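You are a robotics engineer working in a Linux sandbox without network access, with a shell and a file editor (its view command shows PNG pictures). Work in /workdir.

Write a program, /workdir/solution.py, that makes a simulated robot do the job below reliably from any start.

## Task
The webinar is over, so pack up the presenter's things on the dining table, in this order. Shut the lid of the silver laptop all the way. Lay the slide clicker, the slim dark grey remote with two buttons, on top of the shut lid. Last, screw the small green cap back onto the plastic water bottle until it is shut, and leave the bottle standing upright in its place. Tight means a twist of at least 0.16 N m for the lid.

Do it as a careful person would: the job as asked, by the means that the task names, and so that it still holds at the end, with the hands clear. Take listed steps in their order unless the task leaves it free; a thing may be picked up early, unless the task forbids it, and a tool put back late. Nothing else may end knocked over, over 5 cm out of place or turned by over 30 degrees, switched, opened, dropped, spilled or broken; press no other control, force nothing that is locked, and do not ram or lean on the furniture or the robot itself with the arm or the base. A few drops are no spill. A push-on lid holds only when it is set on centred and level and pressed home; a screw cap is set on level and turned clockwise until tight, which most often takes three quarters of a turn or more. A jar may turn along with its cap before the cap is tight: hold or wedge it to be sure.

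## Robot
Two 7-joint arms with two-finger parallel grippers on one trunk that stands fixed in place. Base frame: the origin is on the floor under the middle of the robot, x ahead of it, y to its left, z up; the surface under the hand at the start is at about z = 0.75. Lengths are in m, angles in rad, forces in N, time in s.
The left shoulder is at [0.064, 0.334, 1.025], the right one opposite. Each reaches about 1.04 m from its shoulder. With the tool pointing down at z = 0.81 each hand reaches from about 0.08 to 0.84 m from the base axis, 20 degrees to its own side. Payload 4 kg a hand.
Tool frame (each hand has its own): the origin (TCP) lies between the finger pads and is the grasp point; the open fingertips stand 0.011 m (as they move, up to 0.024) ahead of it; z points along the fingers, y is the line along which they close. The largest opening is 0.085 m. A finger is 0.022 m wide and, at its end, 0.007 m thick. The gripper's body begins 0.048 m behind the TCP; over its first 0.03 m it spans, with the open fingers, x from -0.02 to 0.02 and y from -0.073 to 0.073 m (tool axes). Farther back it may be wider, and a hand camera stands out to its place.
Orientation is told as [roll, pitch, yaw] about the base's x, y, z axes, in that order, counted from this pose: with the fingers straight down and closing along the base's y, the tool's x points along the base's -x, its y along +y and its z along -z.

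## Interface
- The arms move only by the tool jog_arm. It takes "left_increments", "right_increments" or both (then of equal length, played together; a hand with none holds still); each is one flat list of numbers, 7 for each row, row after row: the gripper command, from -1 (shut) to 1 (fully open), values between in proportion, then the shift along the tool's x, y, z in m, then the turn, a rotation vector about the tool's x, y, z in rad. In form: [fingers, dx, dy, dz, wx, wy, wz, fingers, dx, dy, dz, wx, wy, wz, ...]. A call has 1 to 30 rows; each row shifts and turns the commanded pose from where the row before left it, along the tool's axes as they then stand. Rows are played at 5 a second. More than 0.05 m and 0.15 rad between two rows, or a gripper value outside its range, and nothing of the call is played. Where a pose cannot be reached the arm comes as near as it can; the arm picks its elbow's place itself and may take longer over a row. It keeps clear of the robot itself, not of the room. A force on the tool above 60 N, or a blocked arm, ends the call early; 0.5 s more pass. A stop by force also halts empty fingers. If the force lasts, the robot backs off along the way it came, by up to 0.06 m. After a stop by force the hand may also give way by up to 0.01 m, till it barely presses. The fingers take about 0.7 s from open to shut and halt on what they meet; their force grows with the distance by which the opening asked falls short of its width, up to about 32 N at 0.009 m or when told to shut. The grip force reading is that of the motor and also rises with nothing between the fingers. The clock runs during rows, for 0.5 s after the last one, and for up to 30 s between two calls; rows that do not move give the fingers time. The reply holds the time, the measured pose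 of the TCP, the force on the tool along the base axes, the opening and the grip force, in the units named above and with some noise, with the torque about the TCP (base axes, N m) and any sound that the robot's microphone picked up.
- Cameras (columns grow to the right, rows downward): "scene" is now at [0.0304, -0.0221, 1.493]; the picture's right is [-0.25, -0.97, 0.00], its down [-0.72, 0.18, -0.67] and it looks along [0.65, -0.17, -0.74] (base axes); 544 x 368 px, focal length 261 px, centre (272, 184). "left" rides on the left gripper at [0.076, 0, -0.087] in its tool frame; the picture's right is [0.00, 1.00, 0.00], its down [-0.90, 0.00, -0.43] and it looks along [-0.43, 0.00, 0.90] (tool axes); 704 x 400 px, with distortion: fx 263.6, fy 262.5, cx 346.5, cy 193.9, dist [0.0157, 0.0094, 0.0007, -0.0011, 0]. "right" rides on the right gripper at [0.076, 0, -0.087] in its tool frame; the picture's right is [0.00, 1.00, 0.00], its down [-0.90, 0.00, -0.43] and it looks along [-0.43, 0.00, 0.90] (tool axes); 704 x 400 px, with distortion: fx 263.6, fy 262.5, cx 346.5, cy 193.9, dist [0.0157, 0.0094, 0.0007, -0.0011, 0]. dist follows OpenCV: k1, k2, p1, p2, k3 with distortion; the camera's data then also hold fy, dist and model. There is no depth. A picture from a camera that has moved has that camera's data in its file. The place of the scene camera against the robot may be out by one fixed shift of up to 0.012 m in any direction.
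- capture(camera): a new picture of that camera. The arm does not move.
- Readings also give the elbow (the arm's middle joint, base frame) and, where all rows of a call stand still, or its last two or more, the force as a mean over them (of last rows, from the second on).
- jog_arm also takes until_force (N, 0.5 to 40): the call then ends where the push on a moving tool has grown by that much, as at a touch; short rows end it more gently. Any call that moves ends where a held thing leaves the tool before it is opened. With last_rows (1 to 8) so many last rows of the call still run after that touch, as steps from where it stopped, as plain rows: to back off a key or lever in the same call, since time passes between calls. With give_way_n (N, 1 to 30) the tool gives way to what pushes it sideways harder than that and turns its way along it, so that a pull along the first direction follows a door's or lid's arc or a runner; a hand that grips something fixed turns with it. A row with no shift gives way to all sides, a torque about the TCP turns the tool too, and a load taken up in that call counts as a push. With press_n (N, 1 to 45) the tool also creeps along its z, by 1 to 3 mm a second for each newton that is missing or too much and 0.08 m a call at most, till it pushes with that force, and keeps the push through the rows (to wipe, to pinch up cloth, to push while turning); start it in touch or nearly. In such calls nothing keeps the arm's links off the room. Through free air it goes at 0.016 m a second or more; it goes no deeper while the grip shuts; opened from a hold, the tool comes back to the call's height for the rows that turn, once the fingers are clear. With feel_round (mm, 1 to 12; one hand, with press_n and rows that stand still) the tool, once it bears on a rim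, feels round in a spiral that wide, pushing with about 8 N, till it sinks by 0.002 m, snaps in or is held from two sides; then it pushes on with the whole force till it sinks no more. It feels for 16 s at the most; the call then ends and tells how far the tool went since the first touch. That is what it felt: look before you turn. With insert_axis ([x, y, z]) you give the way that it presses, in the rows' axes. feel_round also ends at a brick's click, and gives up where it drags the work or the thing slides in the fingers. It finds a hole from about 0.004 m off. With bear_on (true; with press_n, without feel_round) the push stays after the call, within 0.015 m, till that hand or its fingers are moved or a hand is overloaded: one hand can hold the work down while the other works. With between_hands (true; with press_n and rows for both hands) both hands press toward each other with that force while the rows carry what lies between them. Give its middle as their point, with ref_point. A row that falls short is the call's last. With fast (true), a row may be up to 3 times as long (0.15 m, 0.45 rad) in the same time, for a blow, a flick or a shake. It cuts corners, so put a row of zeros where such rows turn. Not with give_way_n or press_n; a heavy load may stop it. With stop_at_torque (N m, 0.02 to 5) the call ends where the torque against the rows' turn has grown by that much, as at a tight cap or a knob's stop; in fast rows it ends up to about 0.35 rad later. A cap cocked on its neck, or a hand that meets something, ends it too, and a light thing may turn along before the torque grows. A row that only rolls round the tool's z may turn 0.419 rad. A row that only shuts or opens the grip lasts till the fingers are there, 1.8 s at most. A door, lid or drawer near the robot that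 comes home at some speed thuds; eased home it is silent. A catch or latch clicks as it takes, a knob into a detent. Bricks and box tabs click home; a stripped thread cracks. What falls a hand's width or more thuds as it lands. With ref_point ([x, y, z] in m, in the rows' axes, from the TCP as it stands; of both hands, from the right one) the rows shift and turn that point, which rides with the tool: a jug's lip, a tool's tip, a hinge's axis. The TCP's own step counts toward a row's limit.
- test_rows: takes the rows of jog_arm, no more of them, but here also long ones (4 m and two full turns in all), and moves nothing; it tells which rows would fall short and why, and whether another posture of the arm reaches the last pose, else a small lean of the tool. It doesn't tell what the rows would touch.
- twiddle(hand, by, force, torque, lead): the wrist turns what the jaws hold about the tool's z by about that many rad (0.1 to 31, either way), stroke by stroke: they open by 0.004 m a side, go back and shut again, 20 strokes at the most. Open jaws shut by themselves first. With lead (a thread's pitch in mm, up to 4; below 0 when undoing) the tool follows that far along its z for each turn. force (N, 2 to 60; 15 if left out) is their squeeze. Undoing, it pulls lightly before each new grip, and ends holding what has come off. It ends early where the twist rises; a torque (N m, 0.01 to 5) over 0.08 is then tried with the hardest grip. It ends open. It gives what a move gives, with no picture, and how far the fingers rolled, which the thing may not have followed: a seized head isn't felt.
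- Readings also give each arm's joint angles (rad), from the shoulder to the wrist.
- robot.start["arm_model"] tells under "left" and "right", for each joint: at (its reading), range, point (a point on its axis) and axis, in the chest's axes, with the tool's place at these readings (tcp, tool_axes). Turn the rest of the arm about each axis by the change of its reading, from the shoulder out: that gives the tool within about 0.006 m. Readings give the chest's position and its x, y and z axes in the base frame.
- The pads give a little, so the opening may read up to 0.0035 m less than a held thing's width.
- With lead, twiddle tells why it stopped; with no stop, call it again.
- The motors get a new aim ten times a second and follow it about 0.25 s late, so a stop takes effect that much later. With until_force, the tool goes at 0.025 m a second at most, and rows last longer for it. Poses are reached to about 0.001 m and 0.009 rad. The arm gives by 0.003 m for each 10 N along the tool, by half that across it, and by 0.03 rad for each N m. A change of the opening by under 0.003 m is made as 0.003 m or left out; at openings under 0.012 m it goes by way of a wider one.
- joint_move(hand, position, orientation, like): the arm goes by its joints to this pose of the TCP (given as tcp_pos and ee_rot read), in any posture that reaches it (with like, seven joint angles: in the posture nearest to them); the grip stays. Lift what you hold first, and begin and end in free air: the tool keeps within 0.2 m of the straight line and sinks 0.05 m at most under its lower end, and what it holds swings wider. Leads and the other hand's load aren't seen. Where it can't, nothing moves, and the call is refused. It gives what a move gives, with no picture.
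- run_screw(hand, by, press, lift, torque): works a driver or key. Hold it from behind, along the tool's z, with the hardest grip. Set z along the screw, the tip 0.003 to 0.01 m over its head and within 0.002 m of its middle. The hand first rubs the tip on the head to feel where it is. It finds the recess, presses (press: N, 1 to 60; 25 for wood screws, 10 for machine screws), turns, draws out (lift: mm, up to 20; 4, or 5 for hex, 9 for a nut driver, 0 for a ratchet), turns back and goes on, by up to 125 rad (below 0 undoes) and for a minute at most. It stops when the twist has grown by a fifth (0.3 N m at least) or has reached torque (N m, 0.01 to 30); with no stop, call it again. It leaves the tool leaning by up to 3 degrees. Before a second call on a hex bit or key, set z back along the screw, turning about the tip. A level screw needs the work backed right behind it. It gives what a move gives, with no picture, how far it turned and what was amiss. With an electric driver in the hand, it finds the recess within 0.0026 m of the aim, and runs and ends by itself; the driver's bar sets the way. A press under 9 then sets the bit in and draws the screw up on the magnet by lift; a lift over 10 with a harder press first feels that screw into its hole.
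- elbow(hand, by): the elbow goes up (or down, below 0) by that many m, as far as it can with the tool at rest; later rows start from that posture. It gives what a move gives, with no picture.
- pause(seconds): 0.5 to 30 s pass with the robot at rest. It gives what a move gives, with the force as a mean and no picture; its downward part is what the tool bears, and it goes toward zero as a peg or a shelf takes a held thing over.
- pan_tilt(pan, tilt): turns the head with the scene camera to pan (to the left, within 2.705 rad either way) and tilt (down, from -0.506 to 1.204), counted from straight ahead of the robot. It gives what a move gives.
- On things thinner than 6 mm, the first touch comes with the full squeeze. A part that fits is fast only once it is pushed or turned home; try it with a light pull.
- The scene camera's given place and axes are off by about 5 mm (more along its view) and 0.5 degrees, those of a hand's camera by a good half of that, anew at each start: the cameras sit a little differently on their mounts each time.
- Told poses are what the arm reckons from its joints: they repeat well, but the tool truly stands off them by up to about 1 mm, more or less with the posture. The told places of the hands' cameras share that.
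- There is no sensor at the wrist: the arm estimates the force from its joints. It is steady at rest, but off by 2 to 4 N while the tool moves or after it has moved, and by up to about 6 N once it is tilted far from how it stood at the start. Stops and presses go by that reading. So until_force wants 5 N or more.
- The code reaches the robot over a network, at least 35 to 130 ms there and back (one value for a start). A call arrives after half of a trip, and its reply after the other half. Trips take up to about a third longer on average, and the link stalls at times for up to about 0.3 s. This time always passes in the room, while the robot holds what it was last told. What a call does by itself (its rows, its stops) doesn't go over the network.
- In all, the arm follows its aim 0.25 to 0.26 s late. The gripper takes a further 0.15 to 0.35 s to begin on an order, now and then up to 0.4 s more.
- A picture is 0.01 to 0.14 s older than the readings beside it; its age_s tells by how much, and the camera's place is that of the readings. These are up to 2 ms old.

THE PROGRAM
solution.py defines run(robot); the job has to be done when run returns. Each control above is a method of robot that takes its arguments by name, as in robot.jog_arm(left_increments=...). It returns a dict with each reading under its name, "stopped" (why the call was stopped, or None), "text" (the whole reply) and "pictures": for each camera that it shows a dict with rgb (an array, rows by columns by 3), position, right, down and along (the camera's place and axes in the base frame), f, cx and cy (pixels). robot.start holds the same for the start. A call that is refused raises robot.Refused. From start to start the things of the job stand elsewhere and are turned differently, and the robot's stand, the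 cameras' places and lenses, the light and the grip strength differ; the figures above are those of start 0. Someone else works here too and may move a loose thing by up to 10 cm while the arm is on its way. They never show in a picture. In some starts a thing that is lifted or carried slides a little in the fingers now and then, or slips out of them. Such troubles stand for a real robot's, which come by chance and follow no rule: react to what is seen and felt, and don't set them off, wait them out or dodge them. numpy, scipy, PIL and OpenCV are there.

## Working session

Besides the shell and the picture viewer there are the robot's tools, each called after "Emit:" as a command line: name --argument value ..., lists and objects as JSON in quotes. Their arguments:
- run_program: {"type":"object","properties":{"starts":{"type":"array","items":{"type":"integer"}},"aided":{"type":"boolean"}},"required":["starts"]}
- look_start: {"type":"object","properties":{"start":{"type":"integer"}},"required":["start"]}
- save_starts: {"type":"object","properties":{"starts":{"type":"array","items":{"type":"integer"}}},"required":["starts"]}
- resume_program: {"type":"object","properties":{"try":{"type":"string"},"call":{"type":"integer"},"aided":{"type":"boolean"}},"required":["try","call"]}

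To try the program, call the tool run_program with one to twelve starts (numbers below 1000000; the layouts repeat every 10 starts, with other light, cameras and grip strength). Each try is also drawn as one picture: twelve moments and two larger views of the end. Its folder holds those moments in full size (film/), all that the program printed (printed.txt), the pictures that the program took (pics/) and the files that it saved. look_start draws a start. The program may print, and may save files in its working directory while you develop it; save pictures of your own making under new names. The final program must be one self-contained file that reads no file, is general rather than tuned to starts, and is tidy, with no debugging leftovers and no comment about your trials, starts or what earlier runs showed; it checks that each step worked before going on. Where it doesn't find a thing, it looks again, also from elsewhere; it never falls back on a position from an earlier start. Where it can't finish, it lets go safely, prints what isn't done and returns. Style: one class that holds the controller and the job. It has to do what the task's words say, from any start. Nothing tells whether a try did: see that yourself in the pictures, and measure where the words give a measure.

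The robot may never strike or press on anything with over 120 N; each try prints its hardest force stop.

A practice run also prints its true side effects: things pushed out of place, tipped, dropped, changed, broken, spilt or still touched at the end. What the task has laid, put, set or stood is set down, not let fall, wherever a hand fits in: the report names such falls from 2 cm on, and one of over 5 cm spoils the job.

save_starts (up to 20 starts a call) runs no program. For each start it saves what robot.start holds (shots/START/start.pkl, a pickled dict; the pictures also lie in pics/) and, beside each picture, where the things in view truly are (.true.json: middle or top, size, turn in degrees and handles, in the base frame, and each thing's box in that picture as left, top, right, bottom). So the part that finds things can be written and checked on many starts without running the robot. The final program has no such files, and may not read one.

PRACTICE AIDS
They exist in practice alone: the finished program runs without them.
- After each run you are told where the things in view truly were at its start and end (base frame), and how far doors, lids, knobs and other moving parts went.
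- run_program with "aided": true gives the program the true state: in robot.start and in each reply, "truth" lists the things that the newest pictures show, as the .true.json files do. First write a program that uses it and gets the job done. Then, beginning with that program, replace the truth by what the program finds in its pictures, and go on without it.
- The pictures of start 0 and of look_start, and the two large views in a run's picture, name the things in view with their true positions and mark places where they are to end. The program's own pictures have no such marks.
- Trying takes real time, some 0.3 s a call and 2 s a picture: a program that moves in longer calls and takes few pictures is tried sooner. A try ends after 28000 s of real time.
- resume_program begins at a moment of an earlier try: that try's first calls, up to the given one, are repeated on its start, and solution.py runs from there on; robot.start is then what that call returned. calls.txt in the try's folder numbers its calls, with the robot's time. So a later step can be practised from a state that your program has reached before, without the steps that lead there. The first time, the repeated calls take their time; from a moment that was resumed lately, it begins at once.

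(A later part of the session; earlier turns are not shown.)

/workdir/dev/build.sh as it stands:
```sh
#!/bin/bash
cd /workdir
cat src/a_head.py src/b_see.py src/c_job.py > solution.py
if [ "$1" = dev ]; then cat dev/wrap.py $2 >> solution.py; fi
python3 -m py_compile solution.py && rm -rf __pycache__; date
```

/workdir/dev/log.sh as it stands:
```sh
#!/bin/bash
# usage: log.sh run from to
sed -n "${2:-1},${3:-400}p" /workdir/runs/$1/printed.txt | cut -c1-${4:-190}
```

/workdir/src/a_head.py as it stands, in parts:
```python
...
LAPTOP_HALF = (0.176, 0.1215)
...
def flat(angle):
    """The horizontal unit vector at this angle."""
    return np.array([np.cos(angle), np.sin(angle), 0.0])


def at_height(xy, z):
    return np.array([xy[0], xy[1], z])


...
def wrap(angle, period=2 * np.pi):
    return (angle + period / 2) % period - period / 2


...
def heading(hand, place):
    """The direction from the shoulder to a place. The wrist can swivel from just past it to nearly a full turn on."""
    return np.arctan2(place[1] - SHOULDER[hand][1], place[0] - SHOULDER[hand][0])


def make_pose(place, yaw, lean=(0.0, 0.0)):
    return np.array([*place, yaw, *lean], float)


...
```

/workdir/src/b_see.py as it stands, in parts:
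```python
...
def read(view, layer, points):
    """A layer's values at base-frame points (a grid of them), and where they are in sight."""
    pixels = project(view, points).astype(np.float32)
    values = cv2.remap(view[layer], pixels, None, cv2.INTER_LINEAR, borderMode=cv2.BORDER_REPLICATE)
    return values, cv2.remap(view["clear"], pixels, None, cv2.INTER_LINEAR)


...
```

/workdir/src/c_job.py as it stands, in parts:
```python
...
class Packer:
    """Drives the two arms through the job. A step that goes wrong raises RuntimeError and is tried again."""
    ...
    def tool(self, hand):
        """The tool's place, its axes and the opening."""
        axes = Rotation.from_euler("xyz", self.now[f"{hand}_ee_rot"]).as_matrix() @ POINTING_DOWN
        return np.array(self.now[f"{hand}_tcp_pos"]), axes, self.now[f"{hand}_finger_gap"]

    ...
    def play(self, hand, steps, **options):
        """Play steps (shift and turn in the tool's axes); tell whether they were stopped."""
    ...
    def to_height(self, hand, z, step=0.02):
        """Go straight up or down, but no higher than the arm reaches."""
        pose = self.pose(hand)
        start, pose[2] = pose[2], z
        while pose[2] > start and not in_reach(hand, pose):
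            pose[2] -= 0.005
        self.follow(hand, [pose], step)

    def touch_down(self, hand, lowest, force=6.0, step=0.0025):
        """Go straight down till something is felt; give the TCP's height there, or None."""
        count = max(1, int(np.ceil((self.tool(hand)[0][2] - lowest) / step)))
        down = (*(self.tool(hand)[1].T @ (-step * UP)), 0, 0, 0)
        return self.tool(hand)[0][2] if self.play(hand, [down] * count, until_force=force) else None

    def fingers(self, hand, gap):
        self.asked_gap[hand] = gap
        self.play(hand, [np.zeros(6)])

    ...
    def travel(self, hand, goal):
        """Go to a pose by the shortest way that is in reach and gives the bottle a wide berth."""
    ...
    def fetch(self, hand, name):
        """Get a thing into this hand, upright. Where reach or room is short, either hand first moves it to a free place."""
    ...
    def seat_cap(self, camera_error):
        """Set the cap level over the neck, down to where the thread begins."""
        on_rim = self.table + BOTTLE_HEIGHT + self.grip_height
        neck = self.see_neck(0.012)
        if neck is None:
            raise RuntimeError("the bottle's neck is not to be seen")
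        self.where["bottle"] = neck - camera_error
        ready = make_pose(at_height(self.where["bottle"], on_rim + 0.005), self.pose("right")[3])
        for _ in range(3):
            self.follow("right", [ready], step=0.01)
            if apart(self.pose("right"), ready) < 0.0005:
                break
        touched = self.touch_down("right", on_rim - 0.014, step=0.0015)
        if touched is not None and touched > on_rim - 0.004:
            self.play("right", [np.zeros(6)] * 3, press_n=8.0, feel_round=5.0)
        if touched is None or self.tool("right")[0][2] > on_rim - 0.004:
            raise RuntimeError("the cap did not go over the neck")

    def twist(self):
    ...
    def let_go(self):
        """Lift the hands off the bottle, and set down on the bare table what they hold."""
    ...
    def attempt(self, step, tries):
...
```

```bash
cd /workdir && grep -nE 'Trouble|hollow|pic|match_ring|seat_cap|hold_bottle' runs/017_start9/printed.txt | cut -c1-210
```

```text
3:#4 pic3 right survey<_main s=[0.464, -0.257, 0.759],-60.0,0 w=[0.468, -0.389, 0.856],163.0,0 [0.4194, -0.2996, 1.2002]
6:#8 pic4 left survey<_main s=[0.464, -0.257, 0.759],-60.0,0 w=[0.468, -0.389, 0.856],163.0,0 [0.4701, 0.2495, 1.1995]
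17:#16 pic5 left shut_laptop<_main s=[0.464, -0.257, 0.759],-60.0,0 w=[0.468, -0.389, 0.856],163.0,0 [0.6069, 0.1909, 1.0801]
20:#18 t=43.8 l travel<pick [0.4617, -0.2495, 0.873] [-0.002, 0.0, 2.084] F [0.3, 2.5, 0.1] Tz 0.11 g 0.0541 0.1
21:#20 pic6 left look_again<pick s=[0.464, -0.257, 0.759],-60.0,0 w=[0.468, -0.389, 0.856],163.0,0 l=[0.5, -0.15, 0.756],0.0,0 [0.4619, -0.2493, 0.8737]
24:#21 t=48.2 l travel<pick [0.4571, -0.2468, 0.8025] [0.0, -0.005, 2.096] F [0.3, 2.0, -0.9] Tz -0.13 g 0.0541 0.0
25:#23 pic7 left look_again<pick s=[0.485, -0.304, 0.759],-60.0,0 w=[0.468, -0.389, 0.856],163.0,0 l=[0.5, -0.15, 0.756],0.0,0 [0.4571, -0.2467, 0.803]
28:#24 t=53.2 l to_height<pick [0.4571, -0.2462, 0.8734] [-0.002, -0.002, 2.096] F [0.8, 1.6, -2.0] Tz -0.11 g 0.0541 0.1
29:#25 t=55.0 l travel<pick [0.4751, -0.2893, 0.875] [0.002, 0.499, 2.088] F [1.0, 1.2, 0.3] Tz -0.19 g 0.0541 0.0
30:#27 pic8 left look_again<pick s=[0.485, -0.304, 0.759],-60.0,0 w=[0.468, -0.389, 0.856],163.0,0 l=[0.5, -0.15, 0.756],0.0,0 [0.4748, -0.2895, 0.8747]
33:#28 t=59.2 l travel<pick [0.4739, -0.2889, 0.8059] [-0.003, 0.504, 2.124] F [2.2, 1.3, 0.4] Tz -0.19 g 0.0541 0.0
34:#30 pic9 left look_again<pick s=[0.485, -0.304, 0.759],-60.0,0 w=[0.468, -0.389, 0.856],163.0,0 l=[0.5, -0.15, 0.756],0.0,0 [0.4737, -0.2885, 0.8058]
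37:#31 t=63.5 l travel<pick [0.4741, -0.2891, 0.8055] [0.002, 0.497, 2.1] F [1.8, 1.4, 0.6] Tz -0.15 g 0.0541 0.1
46:#40 t=84.0 l travel<pick [0.6096, -0.107, 0.8731] [0.004, 0.002, 1.736] F [1.1, 1.5, -1.5] Tz -0.09 g 0.0541 0.0
47:#42 pic10 left look_again<pick s=[0.611, -0.119, 0.759],-80.0,0 w=[0.468, -0.389, 0.856],163.0,0 l=[0.5, -0.15, 0.756],0.0,0 [0.6095, -0.1071, 0.8732]
50:#43 t=88.4 l travel<pick [0.6086, -0.1072, 0.8035] [-0.005, 0.0, 1.768] F [-0.7, 1.7, 0.8] Tz -0.16 g 0.0541 0.0
51:#45 pic11 left look_again<pick s=[0.611, -0.119, 0.759],-80.0,0 w=[0.468, -0.389, 0.856],163.0,0 l=[0.5, -0.15, 0.756],0.0,0 [0.6086, -0.1074, 0.8033]
54:#46 t=93.0 l travel<pick [0.6081, -0.1062, 0.8029] [0.004, -0.005, 1.75] F [-0.2, 1.4, -2.0] Tz -0.12 g 0.0541 0.0
60:Trouble: the clicker slipped out of the fingers.
62:#54 pic12 left pick<fetch s=[0.655, -0.023, 0.759],-62.0,0 w=[0.468, -0.389, 0.856],163.0,0 l=[0.5, -0.15, 0.756],0.0,0 [0.6715, 0.025, 0.9222]
65:#55 t=110.8 l travel<pick [0.6534, -0.0244, 0.8728] [0.0, 0.002, 2.068] F [2.5, -0.4, -3.1] Tz -0.11 g 0.0536 0.1
66:#57 pic13 left look_again<pick s=[0.655, -0.023, 0.759],-62.0,0 w=[0.468, -0.389, 0.856],163.0,0 l=[0.5, -0.15, 0.756],0.0,0 [0.6535, -0.0243, 0.8729]
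69:#58 t=115.3 l travel<pick [0.655, -0.0238, 0.8028] [0.0, 0.002, 2.068] F [0.4, 1.4, 0.5] Tz -0.15 g 0.0536 0.1
70:#60 pic14 left look_again<pick s=[0.655, -0.023, 0.759],-62.0,0 w=[0.468, -0.389, 0.856],163.0,0 l=[0.5, -0.15, 0.756],0.0,0 [0.6549, -0.0238, 0.803]
73:#61 t=119.6 l travel<pick [0.6541, -0.0233, 0.8021] [0.0, -0.005, 2.077] F [0.9, 0.3, -1.1] Tz -0.15 g 0.0536 0.1
78:Trouble: the clicker slipped out of the fingers.
80:#68 pic15 left pick<fetch s=[0.66, -0.019, 0.759],-82.0,0 w=[0.468, -0.389, 0.856],163.0,0 l=[0.5, -0.15, 0.756],0.0,0 [0.6538, -0.0227, 0.9221]
83:#69 t=136.6 l travel<pick [0.659, -0.0201, 0.8725] [0.004, 0.002, 1.682] F [0.9, 0.4, -0.1] Tz -0.09 g 0.0541 0.1
84:#71 pic16 left look_again<pick s=[0.66, -0.019, 0.759],-82.0,0 w=[0.468, -0.389, 0.856],163.0,0 l=[0.5, -0.15, 0.756],0.0,0 [0.6589, -0.0197, 0.8727]
87:#72 t=140.9 l travel<pick [0.6598, -0.0199, 0.8025] [-0.002, -0.002, 1.709] F [1.7, 1.1, -0.1] Tz -0.02 g 0.0541 0.1
88:#74 pic17 left look_again<pick s=[0.66, -0.019, 0.759],-82.0,0 w=[0.468, -0.389, 0.856],163.0,0 l=[0.5, -0.15, 0.756],0.0,0 [0.6601, -0.0197, 0.8027]
91:#75 t=145.0 l travel<pick [0.6604, -0.0185, 0.804] [-0.003, -0.002, 1.71] F [1.7, 1.4, 0.6] Tz -0.04 g 0.0541 0.1
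101:#86 pic18 left look_again<lay_clicker s=[0.733, 0.152, 0.782],-29.0,0 w=[0.468, -0.389, 0.856],163.0,0 l=[0.5, -0.15, 0.756],0.0,0 [0.732, 0.1521, 0.9022]
105:#88 t=173.3 r travel<pick [0.5042, -0.1504, 0.8725] [-0.003, 0.0, -1.451] F [0.0, -1.5, 0.6] Tz -0.06 g 0.0524 0.2
106:#90 pic19 right look_again<pick s=[0.733, 0.152, 0.782],-29.0,0 w=[0.468, -0.389, 0.856],163.0,0 l=[0.5, -0.15, 0.756],0.0,0 [0.5041, -0.1512, 0.8731]
109:#91 t=177.3 r travel<pick [0.4999, -0.1512, 0.7978] [-0.002, 0.004, -1.452] F [0.0, -3.3, 0.3] Tz -0.1 g 0.0524 0.0
110:#93 pic20 right look_again<pick s=[0.733, 0.152, 0.782],-29.0,0 w=[0.468, -0.389, 0.856],163.0,0 l=[0.5, -0.15, 0.756],0.0,0 [0.4999, -0.1516, 0.7981]
113:#94 t=180.8 r travel<pick [0.5011, -0.1519, 0.7973] [-0.003, -0.002, -1.443] F [-0.2, -2.5, -1.0] Tz -0.09 g 0.0524 0.1
120:#102 pic21 right take_cap<close_bottle s=[0.733, 0.152, 0.782],-29.0,0 w=[0.468, -0.389, 0.856],163.0,0 l=[0.501, -0.152, 0.757],0.0,0 [0.5011, -0.1523, 0.7757]
122:      hollow False
125:#106 pic22 right see_neck<hover_over_neck s=[0.733, 0.152, 0.782],-29.0,0 w=[0.468, -0.389, 0.856],163.0,0 l=[0.461, -0.382, 0.998],-49.0,0 [0.4609, -0.3822, 1.0167]
126:      match_ring [ 0.4652 -0.3868] 0.426 0.3s
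128:#109 pic23 right see_neck<hover_over_neck s=[0.733, 0.152, 0.782],-29.0,0 w=[0.468, -0.389, 0.856],163.0,0 l=[0.477, -0.396, 0.998],131.0,0 [0.477, -0.3961, 1.0175]
129:      match_ring [ 0.4702 -0.3908] 0.302 0.3s
130:#110 t=215.9 l hold_bottle<close_bottle [0.3947, -0.2611, 0.8698] [0.009, 1.375, 2.095] F [2.5, 4.4, 0.0] Tz -0.59 g 0.0849 0.1
131:#111 t=217.8 l hold_bottle<close_bottle [0.4364, -0.3335, 0.8523] [-0.025, 1.368, 2.065] F [3.2, 4.3, 0.5] Tz -0.82 g 0.0849 0.0
132:#113 pic24 right see_neck<hold_bottle s=[0.733, 0.152, 0.782],-29.0,0 w=[0.468, -0.389, 0.856],163.0,0 l=[0.477, -0.396, 0.998],131.0,0 [0.477, -0.3961, 1.0174]
133:      match_ring [ 0.4702 -0.3908] 0.293 0.1s
134:#114 t=220.8 l hold_bottle<close_bottle [0.4677, -0.3897, 0.8398] [0.039, 1.368, 2.124] F [2.1, 2.3, -3.1] Tz -0.32 g 0.0849 0.0
135:#116 pic25 right see_neck<hold_bottle s=[0.733, 0.152, 0.782],-29.0,0 w=[0.468, -0.389, 0.856],163.0,0 l=[0.477, -0.396, 0.998],131.0,0 [0.477, -0.3961, 1.0174]
136:      match_ring [ 0.4702 -0.3908] 0.296 0.1s
138:#119 pic26 right see_neck<seat_cap s=[0.733, 0.152, 0.782],-29.0,0 w=[0.468, -0.389, 0.856],163.0,0 l=[0.477, -0.396, 0.998],131.0,0 [0.477, -0.3962, 1.0175]
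139:      match_ring [ 0.4705 -0.3908] 0.29 0.1s
140:#120 t=225.8 r seat_cap<close_bottle [0.4678, -0.3883, 0.9937] [0.0, -0.002, -0.726] F [0.3, -0.8, -0.3] Tz -0.06 g 0.0313 30.2
141:#121 t=227.7 r touch_down<seat_cap [0.4678, -0.3881, 0.9882] [-0.002, -0.004, -0.726] F [1.2, -0.8, -0.5] Tz -0.13 g 0.0313 29.4 stopped in row 7 (right hand): FORCE
142:#122 t=245.1 r seat_cap<close_bottle [0.4731, -0.3892, 0.9826] [-0.012, 0.002, -0.724] F [-5.4, 0.3, 6.5] Tz -0.09 g 0.0313 29.7 the right tool went since the first touch: [0.0049, -0.0007, 0.0003]
155:#135 pic27 right close_bottle<_main s=[0.733, 0.152, 0.782],-29.0,0 w=[0.469, -0.389, 0.856],164.0,0 l=[0.469, -0.389, 0.96],-137.0,0 [0.4729, -0.3885, 1.0424]
```

```bash
cd /workdir && grep -nE 'Trouble|hollow|pic' runs/017_start5/printed.txt | cut -c1-180; echo; grep -nE 'Trouble|hollow|pic' runs/017_start3/printed.txt | cut -c1-180
```

```text
3:#4 pic3 right survey<_main s=[0.464, -0.229, 0.759],-19.0,0 w=[0.665, -0.183, 0.856],46.0,0 l=[0.45, -0.1, 0.756],0.0,0 [0.4198, -0.3001, 1.1999]
6:#8 pic4 left survey<_main s=[0.464, -0.229, 0.759],-19.0,0 w=[0.665, -0.183, 0.856],46.0,0 l=[0.45, -0.1, 0.756],0.0,0 [0.4702, 0.2502, 1.1996]
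17:#16 pic5 left shut_laptop<_main s=[0.464, -0.229, 0.759],-19.0,0 w=[0.665, -0.183, 0.856],46.0,0 l=[0.45, -0.1, 0.756],0.0,0 [0.55, 0.233, 1.0797]
20:#18 t=44.7 l travel<pick [0.462, -0.2291, 0.8726] [0.004, -0.004, -0.302] F [0.1, -0.8, -2.2] Tz 0.12 g 0.0542 0.1
21:#20 pic6 left look_again<pick s=[0.464, -0.229, 0.759],-19.0,0 w=[0.665, -0.183, 0.856],46.0,0 l=[0.45, -0.1, 0.756],0.0,0 [0.4619, -0.229, 0.8729]
24:#21 t=49.8 l travel<pick [0.4622, -0.2299, 0.802] [0.0, 0.005, -0.31] F [-0.9, -0.4, 0.3] Tz 0.09 g 0.0542 0.2
25:#23 pic7 left look_again<pick s=[0.464, -0.229, 0.759],-19.0,0 w=[0.665, -0.183, 0.856],46.0,0 l=[0.45, -0.1, 0.756],0.0,0 [0.4623, -0.2299, 0.8021]
28:#24 t=54.4 l travel<pick [0.4642, -0.2307, 0.8031] [0.0, 0.005, -0.31] F [-1.0, -1.2, -0.5] Tz 0.1 g 0.0542 0.0
33:Trouble: the clicker slipped out of the fingers.
35:#31 pic8 left pick<fetch s=[0.462, -0.233, 0.759],-21.0,0 w=[0.665, -0.183, 0.856],46.0,0 l=[0.45, -0.1, 0.756],0.0,0 [0.4637, -0.231, 0.9224]
38:#32 t=70.4 l travel<pick [0.461, -0.234, 0.8733] [-0.004, -0.005, -0.342] F [-2.1, -0.7, -0.5] Tz 0.14 g 0.0549 0.0
39:#34 pic9 left look_again<pick s=[0.462, -0.233, 0.759],-21.0,0 w=[0.665, -0.183, 0.856],46.0,0 l=[0.45, -0.1, 0.756],0.0,0 [0.461, -0.234, 0.8733]
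42:#35 t=75.1 l travel<pick [0.4607, -0.2344, 0.8031] [0.0, 0.004, -0.333] F [0.4, -0.1, -1.0] Tz 0.03 g 0.0549 0.0
43:#37 pic10 left look_again<pick s=[0.462, -0.233, 0.759],-21.0,0 w=[0.665, -0.183, 0.856],46.0,0 l=[0.45, -0.1, 0.756],0.0,0 [0.4602, -0.2345, 0.8028]
46:#38 t=78.9 l travel<pick [0.4609, -0.2343, 0.8035] [0.002, -0.002, -0.349] F [-0.5, -0.8, -0.4] Tz 0.03 g 0.0549 0.1
51:Trouble: the clicker slipped out of the fingers.
53:#45 pic11 left pick<fetch s=[0.461, -0.241, 0.759],-12.0,0 w=[0.665, -0.183, 0.856],46.0,0 l=[0.45, -0.1, 0.756],0.0,0 [0.4599, -0.2345, 0.923]
56:#46 t=95.1 l travel<pick [0.4604, -0.2425, 0.8729] [-0.004, -0.002, -0.186] F [-0.8, -1.2, -0.1] Tz 0.14 g 0.0539 0.0
57:#48 pic12 left look_again<pick s=[0.461, -0.241, 0.759],-12.0,0 w=[0.665, -0.183, 0.856],46.0,0 l=[0.45, -0.1, 0.756],0.0,0 [0.4604, -0.2426, 0.8729]
60:#49 t=99.1 l travel<pick [0.4595, -0.2417, 0.8031] [0.004, -0.002, -0.178] F [-1.1, -1.3, 0.7] Tz 0.06 g 0.0539 0.0
61:#51 pic13 left look_again<pick s=[0.461, -0.241, 0.759],-12.0,0 w=[0.665, -0.183, 0.856],46.0,0 l=[0.45, -0.1, 0.756],0.0,0 [0.4596, -0.2418, 0.8028]
64:#52 t=103.0 l travel<pick [0.4595, -0.2427, 0.8026] [0.003, -0.002, -0.187] F [0.1, 0.4, -0.2] Tz 0.08 g 0.0539 0.0
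74:#63 pic14 left look_again<lay_clicker s=[0.714, 0.195, 0.782],61.0,0 w=[0.665, -0.183, 0.856],46.0,0 l=[0.45, -0.1, 0.756],0.0,0 [0.713, 0.1939, 0.9048]
78:#65 t=132.7 r travel<pick [0.4486, -0.1, 0.8731] [0.0, -0.002, -1.548] F [-1.8, 0.9, -0.9] Tz 0.03 g 0.0525 0.1
79:#67 pic15 right look_again<pick s=[0.714, 0.195, 0.782],61.0,0 w=[0.665, -0.183, 0.856],46.0,0 l=[0.45, -0.1, 0.756],0.0,0 [0.4485, -0.1, 0.8732]
82:#68 t=136.5 r travel<pick [0.4508, -0.0986, 0.7981] [-0.002, -0.002, -1.55] F [-1.9, -0.5, -0.1] Tz 0.03 g 0.0525 0.0
83:#70 pic16 right look_again<pick s=[0.714, 0.195, 0.782],61.0,0 w=[0.665, -0.183, 0.856],46.0,0 l=[0.45, -0.1, 0.756],0.0,0 [0.4511, -0.0984, 0.7983]
86:#71 t=139.9 r travel<pick [0.4521, -0.0984, 0.7982] [-0.004, -0.002, -1.55] F [-1.4, -0.3, -0.2] Tz 0.01 g 0.0525 0.1
93:#79 pic17 right take_cap<close_bottle s=[0.714, 0.195, 0.782],61.0,0 w=[0.665, -0.183, 0.856],46.0,0 l=[0.452, -0.098, 0.757],0.0,0 [0.4521, -0.0979, 0.776]
95:      hollow False
98:#83 pic18 right see_neck<hover_over_neck s=[0.714, 0.195, 0.782],61.0,0 w=[0.665, -0.183, 0.856],46.0,0 l=[0.651, -0.179, 0.996],-21.0,1 [0.6514, -0.1785, 1.0154]
101:#86 pic19 right see_neck<hover_over_neck s=[0.714, 0.195, 0.782],61.0,0 w=[0.665, -0.183, 0.856],46.0,0 l=[0.671, -0.185, 0.999],159.0,0 [0.671, -0.1851, 1.0185]
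105:#90 pic20 right see_neck<hold_bottle s=[0.714, 0.195, 0.782],61.0,0 w=[0.665, -0.183, 0.856],46.0,0 l=[0.671, -0.185, 0.999],159.0,0 [0.671, -0.185, 1.0184]
108:#93 pic21 right see_neck<hold_bottle s=[0.714, 0.195, 0.782],61.0,0 w=[0.665, -0.183, 0.856],46.0,0 l=[0.671, -0.185, 0.999],159.0,0 [0.671, -0.1851, 1.0184]
111:#96 pic22 right see_neck<seat_cap s=[0.714, 0.195, 0.782],61.0,0 w=[0.665, -0.183, 0.856],46.0,0 l=[0.671, -0.185, 0.999],159.0,0 [0.671, -0.185, 1.0185]
128:#112 pic23 right close_bottle<_main s=[0.714, 0.195, 0.782],61.0,0 w=[0.665, -0.183, 0.856],45.0,0 l=[0.665, -0.183, 0.96],-112.0,0 [0.6651, -0.1826, 1.0426]

3:#4 pic3 right survey<_main s=[0.545, -0.113, 0.759],-72.0,0 w=[0.658, -0.116, 0.856],135.0,0 l=[0.45, -0.15, 0.756],0.0,0 [0.42, -0.3, 1.2005]
6:#8 pic4 left survey<_main s=[0.545, -0.113, 0.759],-72.0,0 w=[0.658, -0.116, 0.856],135.0,0 l=[0.45, -0.15, 0.756],0.0,0 [0.4698, 0.25, 1.2002]
17:#16 pic5 left shut_laptop<_main s=[0.545, -0.113, 0.759],-72.0,0 w=[0.658, -0.116, 0.856],135.0,0 l=[0.45, -0.15, 0.756],0.0,0 [0.5571, 0.1947, 1.0796]
20:#18 t=43.7 l travel<pick [0.5398, -0.1027, 0.872] [0.005, -0.003, 1.888] F [0.4, -0.8, 1.1] Tz 0.06 g 0.0543 0.1
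21:#20 pic6 left look_again<pick s=[0.545, -0.113, 0.759],-72.0,0 w=[0.658, -0.116, 0.856],135.0,0 l=[0.45, -0.15, 0.756],0.0,0 [0.5399, -0.1024, 0.8721]
24:#21 t=48.6 l travel<pick [0.5397, -0.1032, 0.8026] [0.0, 0.003, 1.897] F [0.8, -2.0, 1.6] Tz -0.17 g 0.0543 0.0
25:#23 pic7 left look_again<pick s=[0.545, -0.113, 0.759],-72.0,0 w=[0.658, -0.116, 0.856],135.0,0 l=[0.45, -0.15, 0.756],0.0,0 [0.5396, -0.1029, 0.8023]
28:#24 t=52.5 l travel<pick [0.5384, -0.1026, 0.8037] [0.0, -0.005, 1.887] F [0.9, -0.9, 1.8] Tz -0.06 g 0.0543 0.1
37:#34 pic8 left look_again<lay_clicker s=[0.727, 0.138, 0.782],-29.0,0 w=[0.658, -0.116, 0.856],135.0,0 l=[0.45, -0.15, 0.756],0.0,0 [0.7166, 0.1452, 0.8976]
41:#36 t=80.4 r travel<pick [0.4478, -0.1489, 0.8727] [-0.002, -0.002, -1.398] F [0.4, -0.2, -1.1] Tz -0.03 g 0.0524 0.0
42:#38 pic9 right look_again<pick s=[0.727, 0.138, 0.782],-29.0,0 w=[0.658, -0.116, 0.856],135.0,0 l=[0.45, -0.15, 0.756],0.0,0 [0.4479, -0.1498, 0.8729]
45:#39 t=84.6 r travel<pick [0.4494, -0.1468, 0.7976] [-0.006, -0.002, -1.391] F [-1.0, 1.2, -2.5] Tz 0.0 g 0.0524 0.0
46:#41 pic10 right look_again<pick s=[0.727, 0.138, 0.782],-29.0,0 w=[0.658, -0.116, 0.856],135.0,0 l=[0.45, -0.15, 0.756],0.0,0 [0.4495, -0.1467, 0.7981]
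49:#42 t=88.1 r travel<pick [0.4506, -0.1464, 0.798] [-0.004, -0.002, -1.391] F [-0.7, 0.8, -2.2] Tz -0.03 g 0.0524 0.2
56:#50 pic11 right take_cap<close_bottle s=[0.727, 0.138, 0.782],-29.0,0 w=[0.658, -0.116, 0.856],135.0,0 l=[0.45, -0.145, 0.757],0.0,0 [0.4508, -0.1457, 0.7766]
58:      hollow False
61:#54 pic12 right see_neck<hover_over_neck s=[0.727, 0.138, 0.782],-29.0,0 w=[0.658, -0.116, 0.856],135.0,0 l=[0.648, -0.113, 0.997],-23.0,0 [0.6481, -0.1132, 1.017]
64:#57 pic13 right see_neck<hover_over_neck s=[0.727, 0.138, 0.782],-29.0,0 w=[0.658, -0.116, 0.856],135.0,0 l=[0.668, -0.119, 0.997],156.0,1 [0.6678, -0.1189, 1.0171]
68:#61 pic14 right see_neck<hold_bottle s=[0.727, 0.138, 0.782],-29.0,0 w=[0.658, -0.116, 0.856],135.0,0 l=[0.668, -0.119, 0.997],156.0,1 [0.6678, -0.1189, 1.0171]
71:#64 pic15 right see_neck<hold_bottle s=[0.727, 0.138, 0.782],-29.0,0 w=[0.658, -0.116, 0.856],135.0,0 l=[0.668, -0.119, 0.997],156.0,1 [0.6678, -0.1189, 1.0171]
74:#67 pic16 right see_neck<seat_cap s=[0.727, 0.138, 0.782],-29.0,0 w=[0.658, -0.116, 0.856],135.0,0 l=[0.668, -0.119, 0.997],156.0,1 [0.6678, -0.1189, 1.0171]
92:#84 pic17 right close_bottle<_main s=[0.727, 0.138, 0.782],-29.0,0 w=[0.657, -0.116, 0.856],127.0,0 l=[0.657, -0.116, 0.96],-121.0,0 [0.6588, -0.1167, 1.0425]
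```

View /workdir/runs/017_start9/film.png

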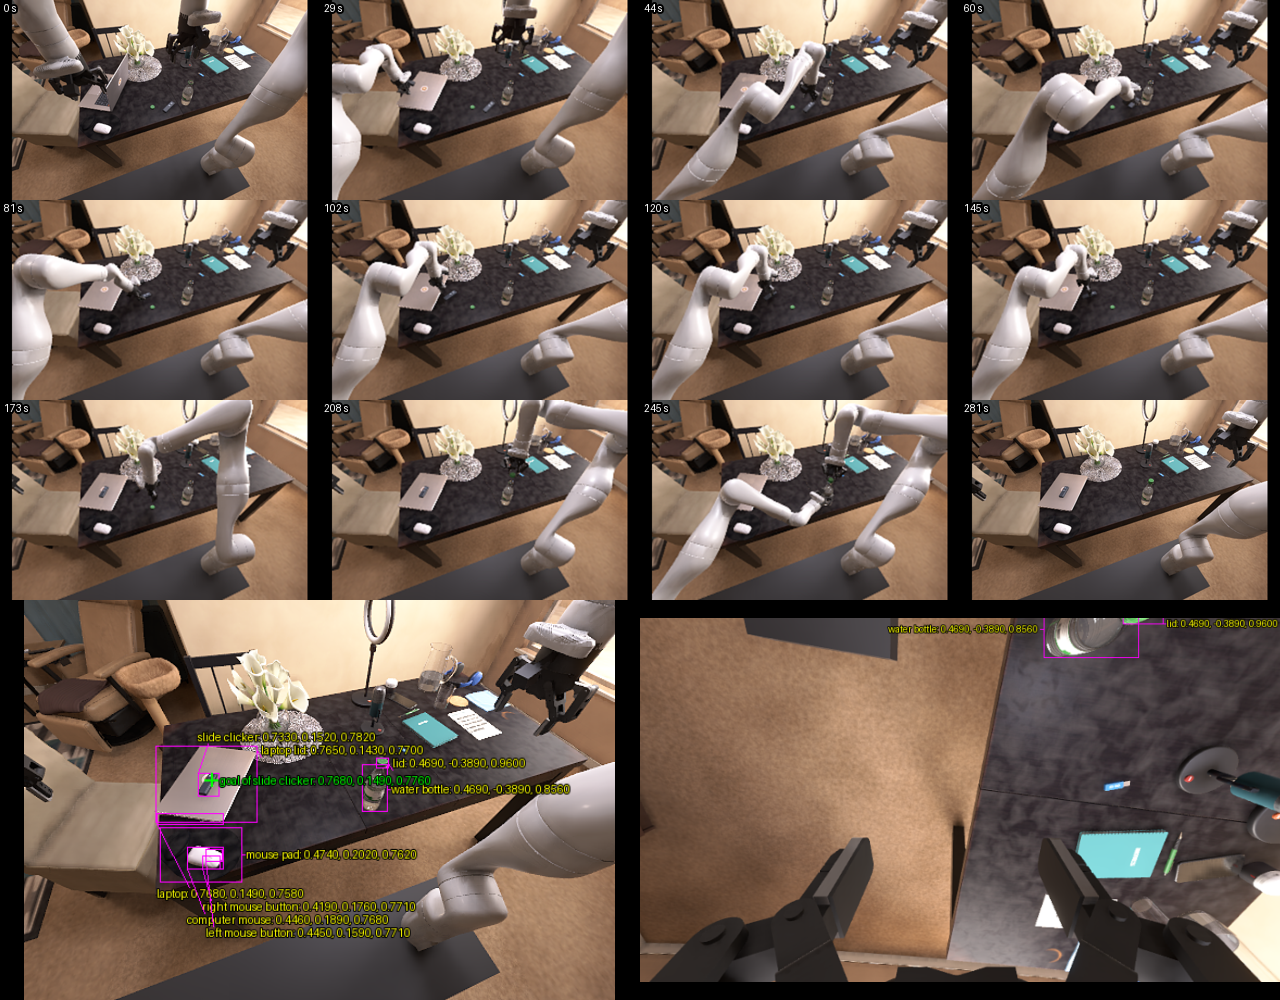

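```bash
cd /workdir && dev/log.sh 017_start5 28 75 210 | grep -v match_; echo; dev/log.sh 017_start9 37 80 210 | grep -v match_; grep -E '^ *12[0-3] ' runs/017_start9/calls.txt | cut -c1-300
```

```text
#24 t=54.4 l travel<pick [0.4642, -0.2307, 0.8031] [0.0, 0.005, -0.31] F [-1.0, -1.2, -0.5] Tz 0.1 g 0.0542 0.0
#25 t=58.1 l touch_down<take [0.4636, -0.231, 0.7701] [0.0, 0.005, -0.31] F [-0.5, -0.4, 0.5] Tz 0.06 g 0.0542 0.5 stopped in row 16 (left hand): FORCE
#26 t=58.9 l to_height<take [0.4633, -0.2305, 0.7753] [0.0, 0.005, -0.31] F [0.2, -0.8, -0.7] Tz 0.02 g 0.0542 0.1
#27 t=60.7 l fingers<grasp [0.4638, -0.2307, 0.7755] [0.0, 0.004, -0.312] F [-0.1, -0.1, -0.2] Tz -0.06 g 0.0339 28.9
#28 t=61.9 l to_height<set_down [0.4642, -0.2308, 0.8227] [-0.003, 0.002, -0.312] F [-0.2, -0.6, -1.2] Tz -0.01 g 0.0088 2.0 stopped in row 4 (left hand): the held thing left the tool
Trouble: the clicker slipped out of the fingers.
#29 t=63.5 l to_height<rise [0.4635, -0.2309, 0.9222] [-0.002, 0.006, -0.312] F [-0.5, -1.7, -1.7] Tz 0.09 g 0.0 23.8
#31 pic8 left pick<fetch s=[0.462, -0.233, 0.759],-21.0,0 w=[0.665, -0.183, 0.856],46.0,0 l=[0.45, -0.1, 0.756],0.0,0 [0.4637, -0.231, 0.9224]
#32 t=70.4 l travel<pick [0.461, -0.234, 0.8733] [-0.004, -0.005, -0.342] F [-2.1, -0.7, -0.5] Tz 0.14 g 0.0549 0.0
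#34 pic9 left look_again<pick s=[0.462, -0.233, 0.759],-21.0,0 w=[0.665, -0.183, 0.856],46.0,0 l=[0.45, -0.1, 0.756],0.0,0 [0.461, -0.234, 0.8733]
#35 t=75.1 l travel<pick [0.4607, -0.2344, 0.8031] [0.0, 0.004, -0.333] F [0.4, -0.1, -1.0] Tz 0.03 g 0.0549 0.0
#37 pic10 left look_again<pick s=[0.462, -0.233, 0.759],-21.0,0 w=[0.665, -0.183, 0.856],46.0,0 l=[0.45, -0.1, 0.756],0.0,0 [0.4602, -0.2345, 0.8028]
#38 t=78.9 l travel<pick [0.4609, -0.2343, 0.8035] [0.002, -0.002, -0.349] F [-0.5, -0.8, -0.4] Tz 0.03 g 0.0549 0.1
#39 t=82.6 l touch_down<take [0.4611, -0.2345, 0.77] [0.002, 0.0, -0.349] F [-1.5, 0.1, 1.9] Tz 0.04 g 0.0549 0.1 stopped in row 16 (left hand): FORCE
#40 t=83.3 l to_height<take [0.4607, -0.2343, 0.7755] [0.002, -0.002, -0.349] F [0.0, 0.7, -1.0] Tz 0.06 g 0.0549 0.2
#41 t=85.2 l fingers<grasp [0.4607, -0.2342, 0.7756] [0.002, -0.002, -0.349] F [0.0, 0.8, -0.9] Tz 0.05 g 0.0339 29.0
#42 t=86.4 l to_height<set_down [0.4606, -0.2346, 0.8232] [0.002, -0.002, -0.349] F [-0.1, -0.8, -1.9] Tz 0.12 g 0.0 23.5 stopped in row 4 (left hand): the held thing left the tool
Trouble: the clicker slipped out of the fingers.
#43 t=88.0 l to_height<rise [0.4597, -0.2343, 0.9229] [0.002, 0.0, -0.349] F [1.4, -0.1, -0.3] Tz 0.01 g 0.0 23.3
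#45 pic11 left pick<fetch s=[0.461, -0.241, 0.759],-12.0,0 w=[0.665, -0.183, 0.856],46.0,0 l=[0.45, -0.1, 0.756],0.0,0 [0.4599, -0.2345, 0.923]
#46 t=95.1 l travel<pick [0.4604, -0.2425, 0.8729] [-0.004, -0.002, -0.186] F [-0.8, -1.2, -0.1] Tz 0.14 g 0.0539 0.0
#48 pic12 left look_again<pick s=[0.461, -0.241, 0.759],-12.0,0 w=[0.665, -0.183, 0.856],46.0,0 l=[0.45, -0.1, 0.756],0.0,0 [0.4604, -0.2426, 0.8729]
#49 t=99.1 l travel<pick [0.4595, -0.2417, 0.8031] [0.004, -0.002, -0.178] F [-1.1, -1.3, 0.7] Tz 0.06 g 0.0539 0.0
#51 pic13 left look_again<pick s=[0.461, -0.241, 0.759],-12.0,0 w=[0.665, -0.183, 0.856],46.0,0 l=[0.45, -0.1, 0.756],0.0,0 [0.4596, -0.2418, 0.8028]
#52 t=103.0 l travel<pick [0.4595, -0.2427, 0.8026] [0.003, -0.002, -0.187] F [0.1, 0.4, -0.2] Tz 0.08 g 0.0539 0.0
#53 t=106.8 l touch_down<take [0.4593, -0.2423, 0.7701] [0.002, 0.0, -0.187] F [-0.5, -0.6, 1.3] Tz -0.02 g 0.0539 0.1 stopped in row 17 (left hand): FORCE
#54 t=107.6 l to_height<take [0.4595, -0.2421, 0.7752] [0.003, 0.0, -0.187] F [-0.2, -1.7, -1.0] Tz 0.04 g 0.0539 0.0
#55 t=108.9 l fingers<grasp [0.4595, -0.2423, 0.7756] [0.002, -0.002, -0.187] F [-0.2, -1.0, -0.9] Tz -0.01 g 0.0339 28.5
#56 t=110.3 l to_height<set_down [0.4597, -0.2426, 0.822] [0.003, 0.0, -0.187] F [-0.1, -1.1, -1.4] Tz 0.03 g 0.0339 28.7
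#57 t=115.4 l travel<set_down [0.7127, 0.1948, 0.8199] [0.003, 0.002, 1.054] F [-1.4, 0.0, -1.4] Tz 0.0 g 0.0339 28.4
#58 t=117.3 l touch_down<put [0.7132, 0.1941, 0.8075] [0.003, 0.002, 1.054] F [-0.9, -0.8, 0.6] Tz 0.09 g 0.0339 28.6 stopped in row 7 (left hand): FORCE
#59 t=119.1 l touch_down<put [0.7139, 0.194, 0.8056] [0.0, -0.009, 1.058] F [0.1, -0.1, 1.2] Tz 0.0 g 0.0339 28.8 stopped in row 6 (left hand): FORCE
#60 t=120.2 l fingers<release [0.7128, 0.194, 0.8056] [0.002, 0.003, 1.058] F [0.1, 0.1, -0.3] Tz -0.08 g 0.0539 0.0
#61 t=121.8 l to_height<rise [0.7127, 0.1942, 0.9046] [0.003, 0.003, 1.058] F [0.4, -1.8, -0.8] Tz 0.07 g 0.0539 0.1
#63 pic14 left look_again<lay_clicker s=[0.714, 0.195, 0.782],61.0,0 w=[0.665, -0.183, 0.856],46.0,0 l=[0.45, -0.1, 0.756],0.0,0 [0.713, 0.1939, 0.9048]

#31 t=63.5 l travel<pick [0.4741, -0.2891, 0.8055] [0.002, 0.497, 2.1] F [1.8, 1.4, 0.6] Tz -0.15 g 0.0541 0.1
#32 t=67.3 l touch_down<take [0.4738, -0.2896, 0.7729] [0.0, 0.499, 2.1] F [2.2, 1.0, 1.8] Tz -0.1 g 0.0541 0.2 stopped in row 16 (left hand): FORCE
#33 t=68.1 l to_height<take [0.4742, -0.2895, 0.7783] [0.0, 0.499, 2.1] F [2.9, 1.4, -1.2] Tz -0.27 g 0.0541 0.1
#34 t=70.0 l fingers<grasp [0.4741, -0.2895, 0.7786] [0.0, 0.501, 2.1] F [3.1, 0.8, -0.6] Tz -0.28 g 0.034 29.6
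#35 t=71.6 l to_height<set_down [0.4741, -0.2884, 0.8246] [0.0, 0.501, 2.1] F [2.2, 0.6, -1.1] Tz -0.2 g 0.034 29.6
#36 t=74.3 l travel<set_down [0.6088, -0.1013, 0.8228] [0.009, 0.504, 1.738] F [1.8, 1.3, -1.1] Tz -0.23 g 0.034 30.0
#37 t=79.2 l touch_down<put [0.6092, -0.1014, 0.7785] [0.002, 0.501, 1.739] F [1.6, 1.2, 1.5] Tz -0.11 g 0.034 30.5 stopped in row 21 (left hand): FORCE
#38 t=80.7 l fingers<release [0.6082, -0.101, 0.7784] [0.002, 0.501, 1.739] F [2.2, 1.2, 0.5] Tz -0.15 g 0.0541 0.1
#39 t=82.3 l to_height<rise [0.6083, -0.1018, 0.8781] [0.002, 0.5, 1.737] F [2.3, -1.1, 0.5] Tz -0.3 g 0.0541 0.1
#40 t=84.0 l travel<pick [0.6096, -0.107, 0.8731] [0.004, 0.002, 1.736] F [1.1, 1.5, -1.5] Tz -0.09 g 0.0541 0.0
#42 pic10 left look_again<pick s=[0.611, -0.119, 0.759],-80.0,0 w=[0.468, -0.389, 0.856],163.0,0 l=[0.5, -0.15, 0.756],0.0,0 [0.6095, -0.1071, 0.8732]
#43 t=88.4 l travel<pick [0.6086, -0.1072, 0.8035] [-0.005, 0.0, 1.768] F [-0.7, 1.7, 0.8] Tz -0.16 g 0.0541 0.0
#45 pic11 left look_again<pick s=[0.611, -0.119, 0.759],-80.0,0 w=[0.468, -0.389, 0.856],163.0,0 l=[0.5, -0.15, 0.756],0.0,0 [0.6086, -0.1074, 0.8033]
#46 t=93.0 l travel<pick [0.6081, -0.1062, 0.8029] [0.004, -0.005, 1.75] F [-0.2, 1.4, -2.0] Tz -0.12 g 0.0541 0.0
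#47 t=96.7 l touch_down<take [0.6084, -0.1059, 0.7702] [0.002, -0.005, 1.75] F [2.1, 3.0, 0.1] Tz 0.02 g 0.0541 0.1 stopped in row 15 (left hand): FORCE
#48 t=97.5 l to_height<take [0.6085, -0.1059, 0.7759] [0.004, -0.005, 1.75] F [1.6, 1.2, -1.9] Tz -0.14 g 0.0541 0.0
#49 t=98.8 l fingers<grasp [0.6081, -0.1064, 0.7762] [0.002, -0.005, 1.743] F [2.8, 0.6, -1.5] Tz -0.09 g 0.034 29.8
#50 t=100.2 l to_height<set_down [0.6077, -0.106, 0.8217] [0.002, -0.005, 1.745] F [0.7, 2.8, -2.0] Tz -0.06 g 0.034 30.3
#51 t=102.1 l travel<set_down [0.6716, 0.025, 0.8222] [0.007, 0.0, 2.194] F [1.4, 0.1, -0.9] Tz -0.05 g 0.0 24.1 stopped in row 7 (left hand): the held thing left the tool
Trouble: the clicker slipped out of the fingers.
#52 t=103.7 l to_height<rise [0.6716, 0.0253, 0.9221] [0.007, 0.0, 2.194] F [0.4, 1.3, -2.0] Tz -0.13 g 0.0 24.6
#54 pic12 left pick<fetch s=[0.655, -0.023, 0.759],-62.0,0 w=[0.468, -0.389, 0.856],163.0,0 l=[0.5, -0.15, 0.756],0.0,0 [0.6715, 0.025, 0.9222]
#55 t=110.8 l travel<pick [0.6534, -0.0244, 0.8728] [0.0, 0.002, 2.068] F [2.5, -0.4, -3.1] Tz -0.11 g 0.0536 0.1
#57 pic13 left look_again<pick s=[0.655, -0.023, 0.759],-62.0,0 w=[0.468, -0.389, 0.856],163.0,0 l=[0.5, -0.15, 0.756],0.0,0 [0.6535, -0.0243, 0.8729]
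#58 t=115.3 l travel<pick [0.655, -0.0238, 0.8028] [0.0, 0.002, 2.068] F [0.4, 1.4, 0.5] Tz -0.15 g 0.0536 0.1
#60 pic14 left look_again<pick s=[0.655, -0.023, 0.759],-62.0,0 w=[0.468, -0.389, 0.856],163.0,0 l=[0.5, -0.15, 0.756],0.0,0 [0.6549, -0.0238, 0.803]
#61 t=119.6 l travel<pick [0.6541, -0.0233, 0.8021] [0.0, -0.005, 2.077] F [0.9, 0.3, -1.1] Tz -0.15 g 0.0536 0.1
#62 t=123.5 l touch_down<take [0.654, -0.0228, 0.7702] [0.0, -0.005, 2.077] F [0.0, 0.2, -0.9] Tz 0.06 g 0.0541 0.3 stopped in row 16 (left hand): FORCE
#63 t=124.4 l to_height<take [0.6537, -0.0229, 0.7759] [0.0, -0.005, 2.077] F [0.9, 0.9, -0.8] Tz -0.05 g 0.0536 0.1
#64 t=126.3 l fingers<grasp [0.6536, -0.0231, 0.7763] [0.0, -0.005, 2.077] F [0.3, 1.0, -0.8] Tz -0.04 g 0.034 29.5
#65 t=127.7 l to_height<set_down [0.6539, -0.0228, 0.8221] [-0.002, -0.004, 2.077] F [-0.2, 0.1, -0.9] Tz 0.05 g 0.0 22.0 stopped in row 4 (left hand): the held thing left the tool
Trouble: the clicker slipped out of the fingers.
#66 t=129.3 l to_height<rise [0.654, -0.0223, 0.9217] [0.0, -0.005, 2.077] F [1.4, -0.2, -0.5] Tz -0.15 g 0.0 22.1
#68 pic15 left pick<fetch s=[0.66, -0.019, 0.759],-82.0,0 w=[0.468, -0.389, 0.856],163.0,0 l=[0.5, -0.15, 0.756],0.0,0 [0.6538, -0.0227, 0.9221]
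120 225.8 s jog_arm
121 227.7 s jog_arm
122 245.1 s jog_arm
123 247.5 s jog_arm
```

```bash
cd /workdir && python3 - <<'E'
p='src/c_job.py'; s=open(p).read()
old='''        touched = self.touch_down("right", on_rim - 0.014, step=0.0015)
        if touched is not None and touched > on_rim - 0.004:
            self.play("right", [np.zeros(6)] * 3, press_n=8.0, feel_round=5.0)
        if touched is None or self.tool("right")[0][2] > on_rim - 0.004:
            raise RuntimeError("the cap did not go over the neck")
'''
new='''        if self.touch_down("right", on_rim - 0.014, step=0.0015) is None:
            raise RuntimeError("the cap did not meet the neck")
        for search in ({}, {"feel_round": 5.0}):
            if self.tool("right")[0][2] > on_rim - 0.004:
                self.play("right", [np.zeros(6)] * 8, press_n=8.0, **search)
        if self.tool("right")[0][2] > on_rim - 0.004:
            raise RuntimeError("the cap did not go over the neck")
'''
assert old in s; open(p,'w').write(s.replace(old,new))
E
cat > dev/x_edge.py <<'E'
def _main(log):
    P=Packer(log)
    P.where={'laptop':np.array([0.7175,0.199,2.635]),'bottle':np.array([0.665,-0.183]),'clicker':np.array([0.464,-0.229,-0.33]),'cap':np.array([0.45,-0.1])}
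    P.lid_shut=True; P.near_side=0.47
    L=P.where['laptop']; front=flat(L[2]-np.pi/2)
    for d,a in CASES:
        print("=== drop",d,a)
        def drop():
            P.fetch('left','clicker')
            place=at_height(L,0)-(LAPTOP_HALF[1]+d)*front+0.03*flat(L[2])
            low=P.table+0.046+P.grip_height
            P.to_height('left',low,step=0.012)
            yaw=heading('left',place)+2.8; yaw+=wrap(L[2]+np.radians(a)-yaw,np.pi)
            P.travel('left',make_pose(at_height(place,low),yaw))
            P.held['left']=None; P.fingers('left',0.085); del P.where['clicker']
            P.let_go()
        if not P.attempt(drop,2): break
        print("=== lay",P.attempt(P.lay_clicker,3))
CASES=[(0.02,90),(0.0,60),(0.015,40),(0.005,20),(0.005,0)]
E
dev/build.sh dev dev/x_edge.py
```

```text
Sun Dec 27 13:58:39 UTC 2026
```

Emit:
resume_program --try "017_start5" --call 16 --aided true

```text
start 5: the program ran to its end; ended at 86 s after 27 calls; force stops 0; side effects: none; picture: runs/018_start5/film.png
truly, at the start (base frame, m): laptop lid middle [0.645, 0.071, 0.872], turned to 101.5 degrees (shut 0.0, open 105.0); slide clicker middle [0.464, -0.229, 0.759], turned -19.0 degrees; laptop middle [0.717, 0.199, 0.759], turned 151.0 degrees; water bottle middle [0.665, -0.183, 0.856], turned 46.0 degrees; clicker back button middle [0.47, -0.231, 0.768], slid to -0.0 (shut 0.0, open 0.002); clicker next button middle [0.492, -0.239, 0.768], slid to -0.0 (shut 0.0, open 0.002); lid middle [0.45, -0.1, 0.756], turned 0.0 degrees
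truly, at the end (base frame, m): laptop lid middle [0.715, 0.193, 0.77], turned to -0.0 degrees (shut 0.0, open 105.0); slide clicker middle [0.461, -0.237, 0.759], turned -21.0 degrees; water bottle middle [0.665, -0.183, 0.856], turned 46.0 degrees; clicker back button middle [0.466, -0.239, 0.768], slid to -0.0 (shut 0.0, open 0.002); clicker next button middle [0.489, -0.248, 0.768], slid to -0.0 (shut 0.0, open 0.002); lid middle [0.45, -0.1, 0.756], turned 0.0 degrees; USB stick middle [0.64, -0.6, 0.754], turned 20.0 degrees
truly, parts that move: laptop lid turns from 0 (shut) to 105 (open) degrees: 101.5 at the start, -0 to 101.5 on the way, -0 at the end; clicker back button slides from 0 (shut) to 2 (open) mm: -0 at the start, -0 to -0 on the way, -0 at the end; clicker next button slides from 0 (shut) to 2 (open) mm: -0 at the start, -0 to -0 on the way, -0 at the end; mouse wheel turns from 0 (shut) to 360 (open) degrees: 0 at the start, 0 to 0 on the way, 0 at the end; left mouse button slides from 0 (shut) to 1 (open) mm: -0 at the start, -0 to -0 on the way, -0 at the end; right mouse button slides from 0 (shut) to 1 (open) mm: -0 at the start, -0 to -0 on the way, -0 at the end; power key slides from 0 (shut) to 2 (open) mm: -0 at the start, -0 to -0 on the way, -0 at the end; backslash key slides from 0 (shut) to 2 (open) mm: -0 at the start, -0 to -0 on the way, -0 at the end
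 -0.316] F [-1.5, -0.3, 1.3] Tz 0.11 g 0.0542 0.3 stopped in row 16 (left hand): FORCE
#10 t=57.1 l to_height<take [0.4615, -0.2306, 0.776] [-0.005, 0.004, -0.316] F [-0.4, 0.6, -0.4] Tz 0.08 g 0.0542 0.0
#11 t=58.9 l fingers<grasp [0.4614, -0.2305, 0.7758] [-0.005, 0.004, -0.318] F [-0.4, 0.0, -0.9] Tz 0.07 g 0.0339 28.3
#12 t=60.3 l to_height<drop [0.4613, -0.2303, 0.8208] [0.0, 0.003, -0.316] F [-0.9, -1.0, -0.9] Tz 0.14 g 0.0003 2.2 stopped in row 4 (left hand): the held thing left the tool
Trouble: the clicker slipped out of the fingers.
#13 t=61.8 l to_height<rise [0.4602, -0.2303, 0.9211] [-0.002, 0.002, -0.316] F [-0.5, -0.2, -1.1] Tz 0.03 g 0.0 23.3
#15 pic3 left pick<fetch s=[0.46, -0.236, 0.759],-17.0,0 w=[0.665, -0.183, 0.856],46.0,0 l=[0.45, -0.1, 0.756],0.0,0 [0.4604, -0.2302, 0.9208]
      match_clicker [ 0.4588 -0.2372  6.0245] 0.949 2.3s
      match_clicker [ 0.3531 -0.3758  4.7542] 0.545 2.3s
#16 t=68.3 l travel<pick [0.4594, -0.2371, 0.8731] [0.004, -0.003, -0.26] F [0.9, 0.1, 0.5] Tz 0.02 g 0.0549 0.0
#18 pic4 left look_again<pick s=[0.46, -0.236, 0.759],-17.0,0 w=[0.665, -0.183, 0.856],46.0,0 l=[0.45, -0.1, 0.756],0.0,0 [0.4594, -0.237, 0.8733]
      match_clicker [ 0.4588 -0.2371  6.0205] 0.972 1.0s
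      match_clicker [ 0.3539 -0.3729  4.8304] 0.495 0.9s
#19 t=72.5 l travel<pick [0.4583, -0.2372, 0.8027] [0.0, 0.004, -0.262] F [0.0, -1.0, 0.6] Tz 0.07 g 0.0549 0.0
#21 pic5 left look_again<pick s=[0.46, -0.236, 0.759],-17.0,0 w=[0.665, -0.183, 0.856],46.0,0 l=[0.45, -0.1, 0.756],0.0,0 [0.4584, -0.2368, 0.8023]
      match_clicker [ 0.4606 -0.2376 -0.2618] 0.977 1.0s
      match_clicker [ 0.4026 -0.175   2.394 ] 0.41 1.0s
#22 t=76.4 l travel<pick [0.4606, -0.238, 0.8033] [0.0, 0.004, -0.262] F [-1.5, -0.3, -0.5] Tz 0.03 g 0.0549 0.0
#23 t=80.3 l touch_down<take [0.4611, -0.2386, 0.7697] [0.0, 0.0, -0.26] F [-1.3, 0.2, 0.4] Tz 0.04 g 0.0549 0.2 stopped in row 17 (left hand): FORCE
#24 t=81.0 l to_height<take [0.4607, -0.2377, 0.7753] [0.0, 0.0, -0.26] F [-0.4, -0.7, 0.1] Tz 0.04 g 0.0549 0.1
#25 t=82.9 l fingers<grasp [0.4605, -0.2377, 0.7753] [-0.002, 0.0, -0.26] F [-0.1, -0.7, -0.3] Tz 0.05 g 0.0339 29.2
#26 t=84.2 l to_height<drop [0.4608, -0.2379, 0.8226] [-0.002, 0.0, -0.26] F [0.1, -0.3, -1.5] Tz 0.11 g 0.0 23.5 stopped in row 4 (left hand): the held thing left the tool
Trouble: the clicker slipped out of the fingers.
#27 t=85.7 l to_height<rise [0.4609, -0.2378, 0.9214] [0.0, 0.002, -0.262] F [0.6, -0.3, -0.7] Tz 0.08 g 0.0 23.6
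```

```bash
cd /workdir && sed -i 's/P.attempt(drop,2)/P.attempt(drop,5)/' dev/x_edge.py && dev/build.sh dev dev/x_edge.py
```

```text
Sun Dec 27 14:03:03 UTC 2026
```

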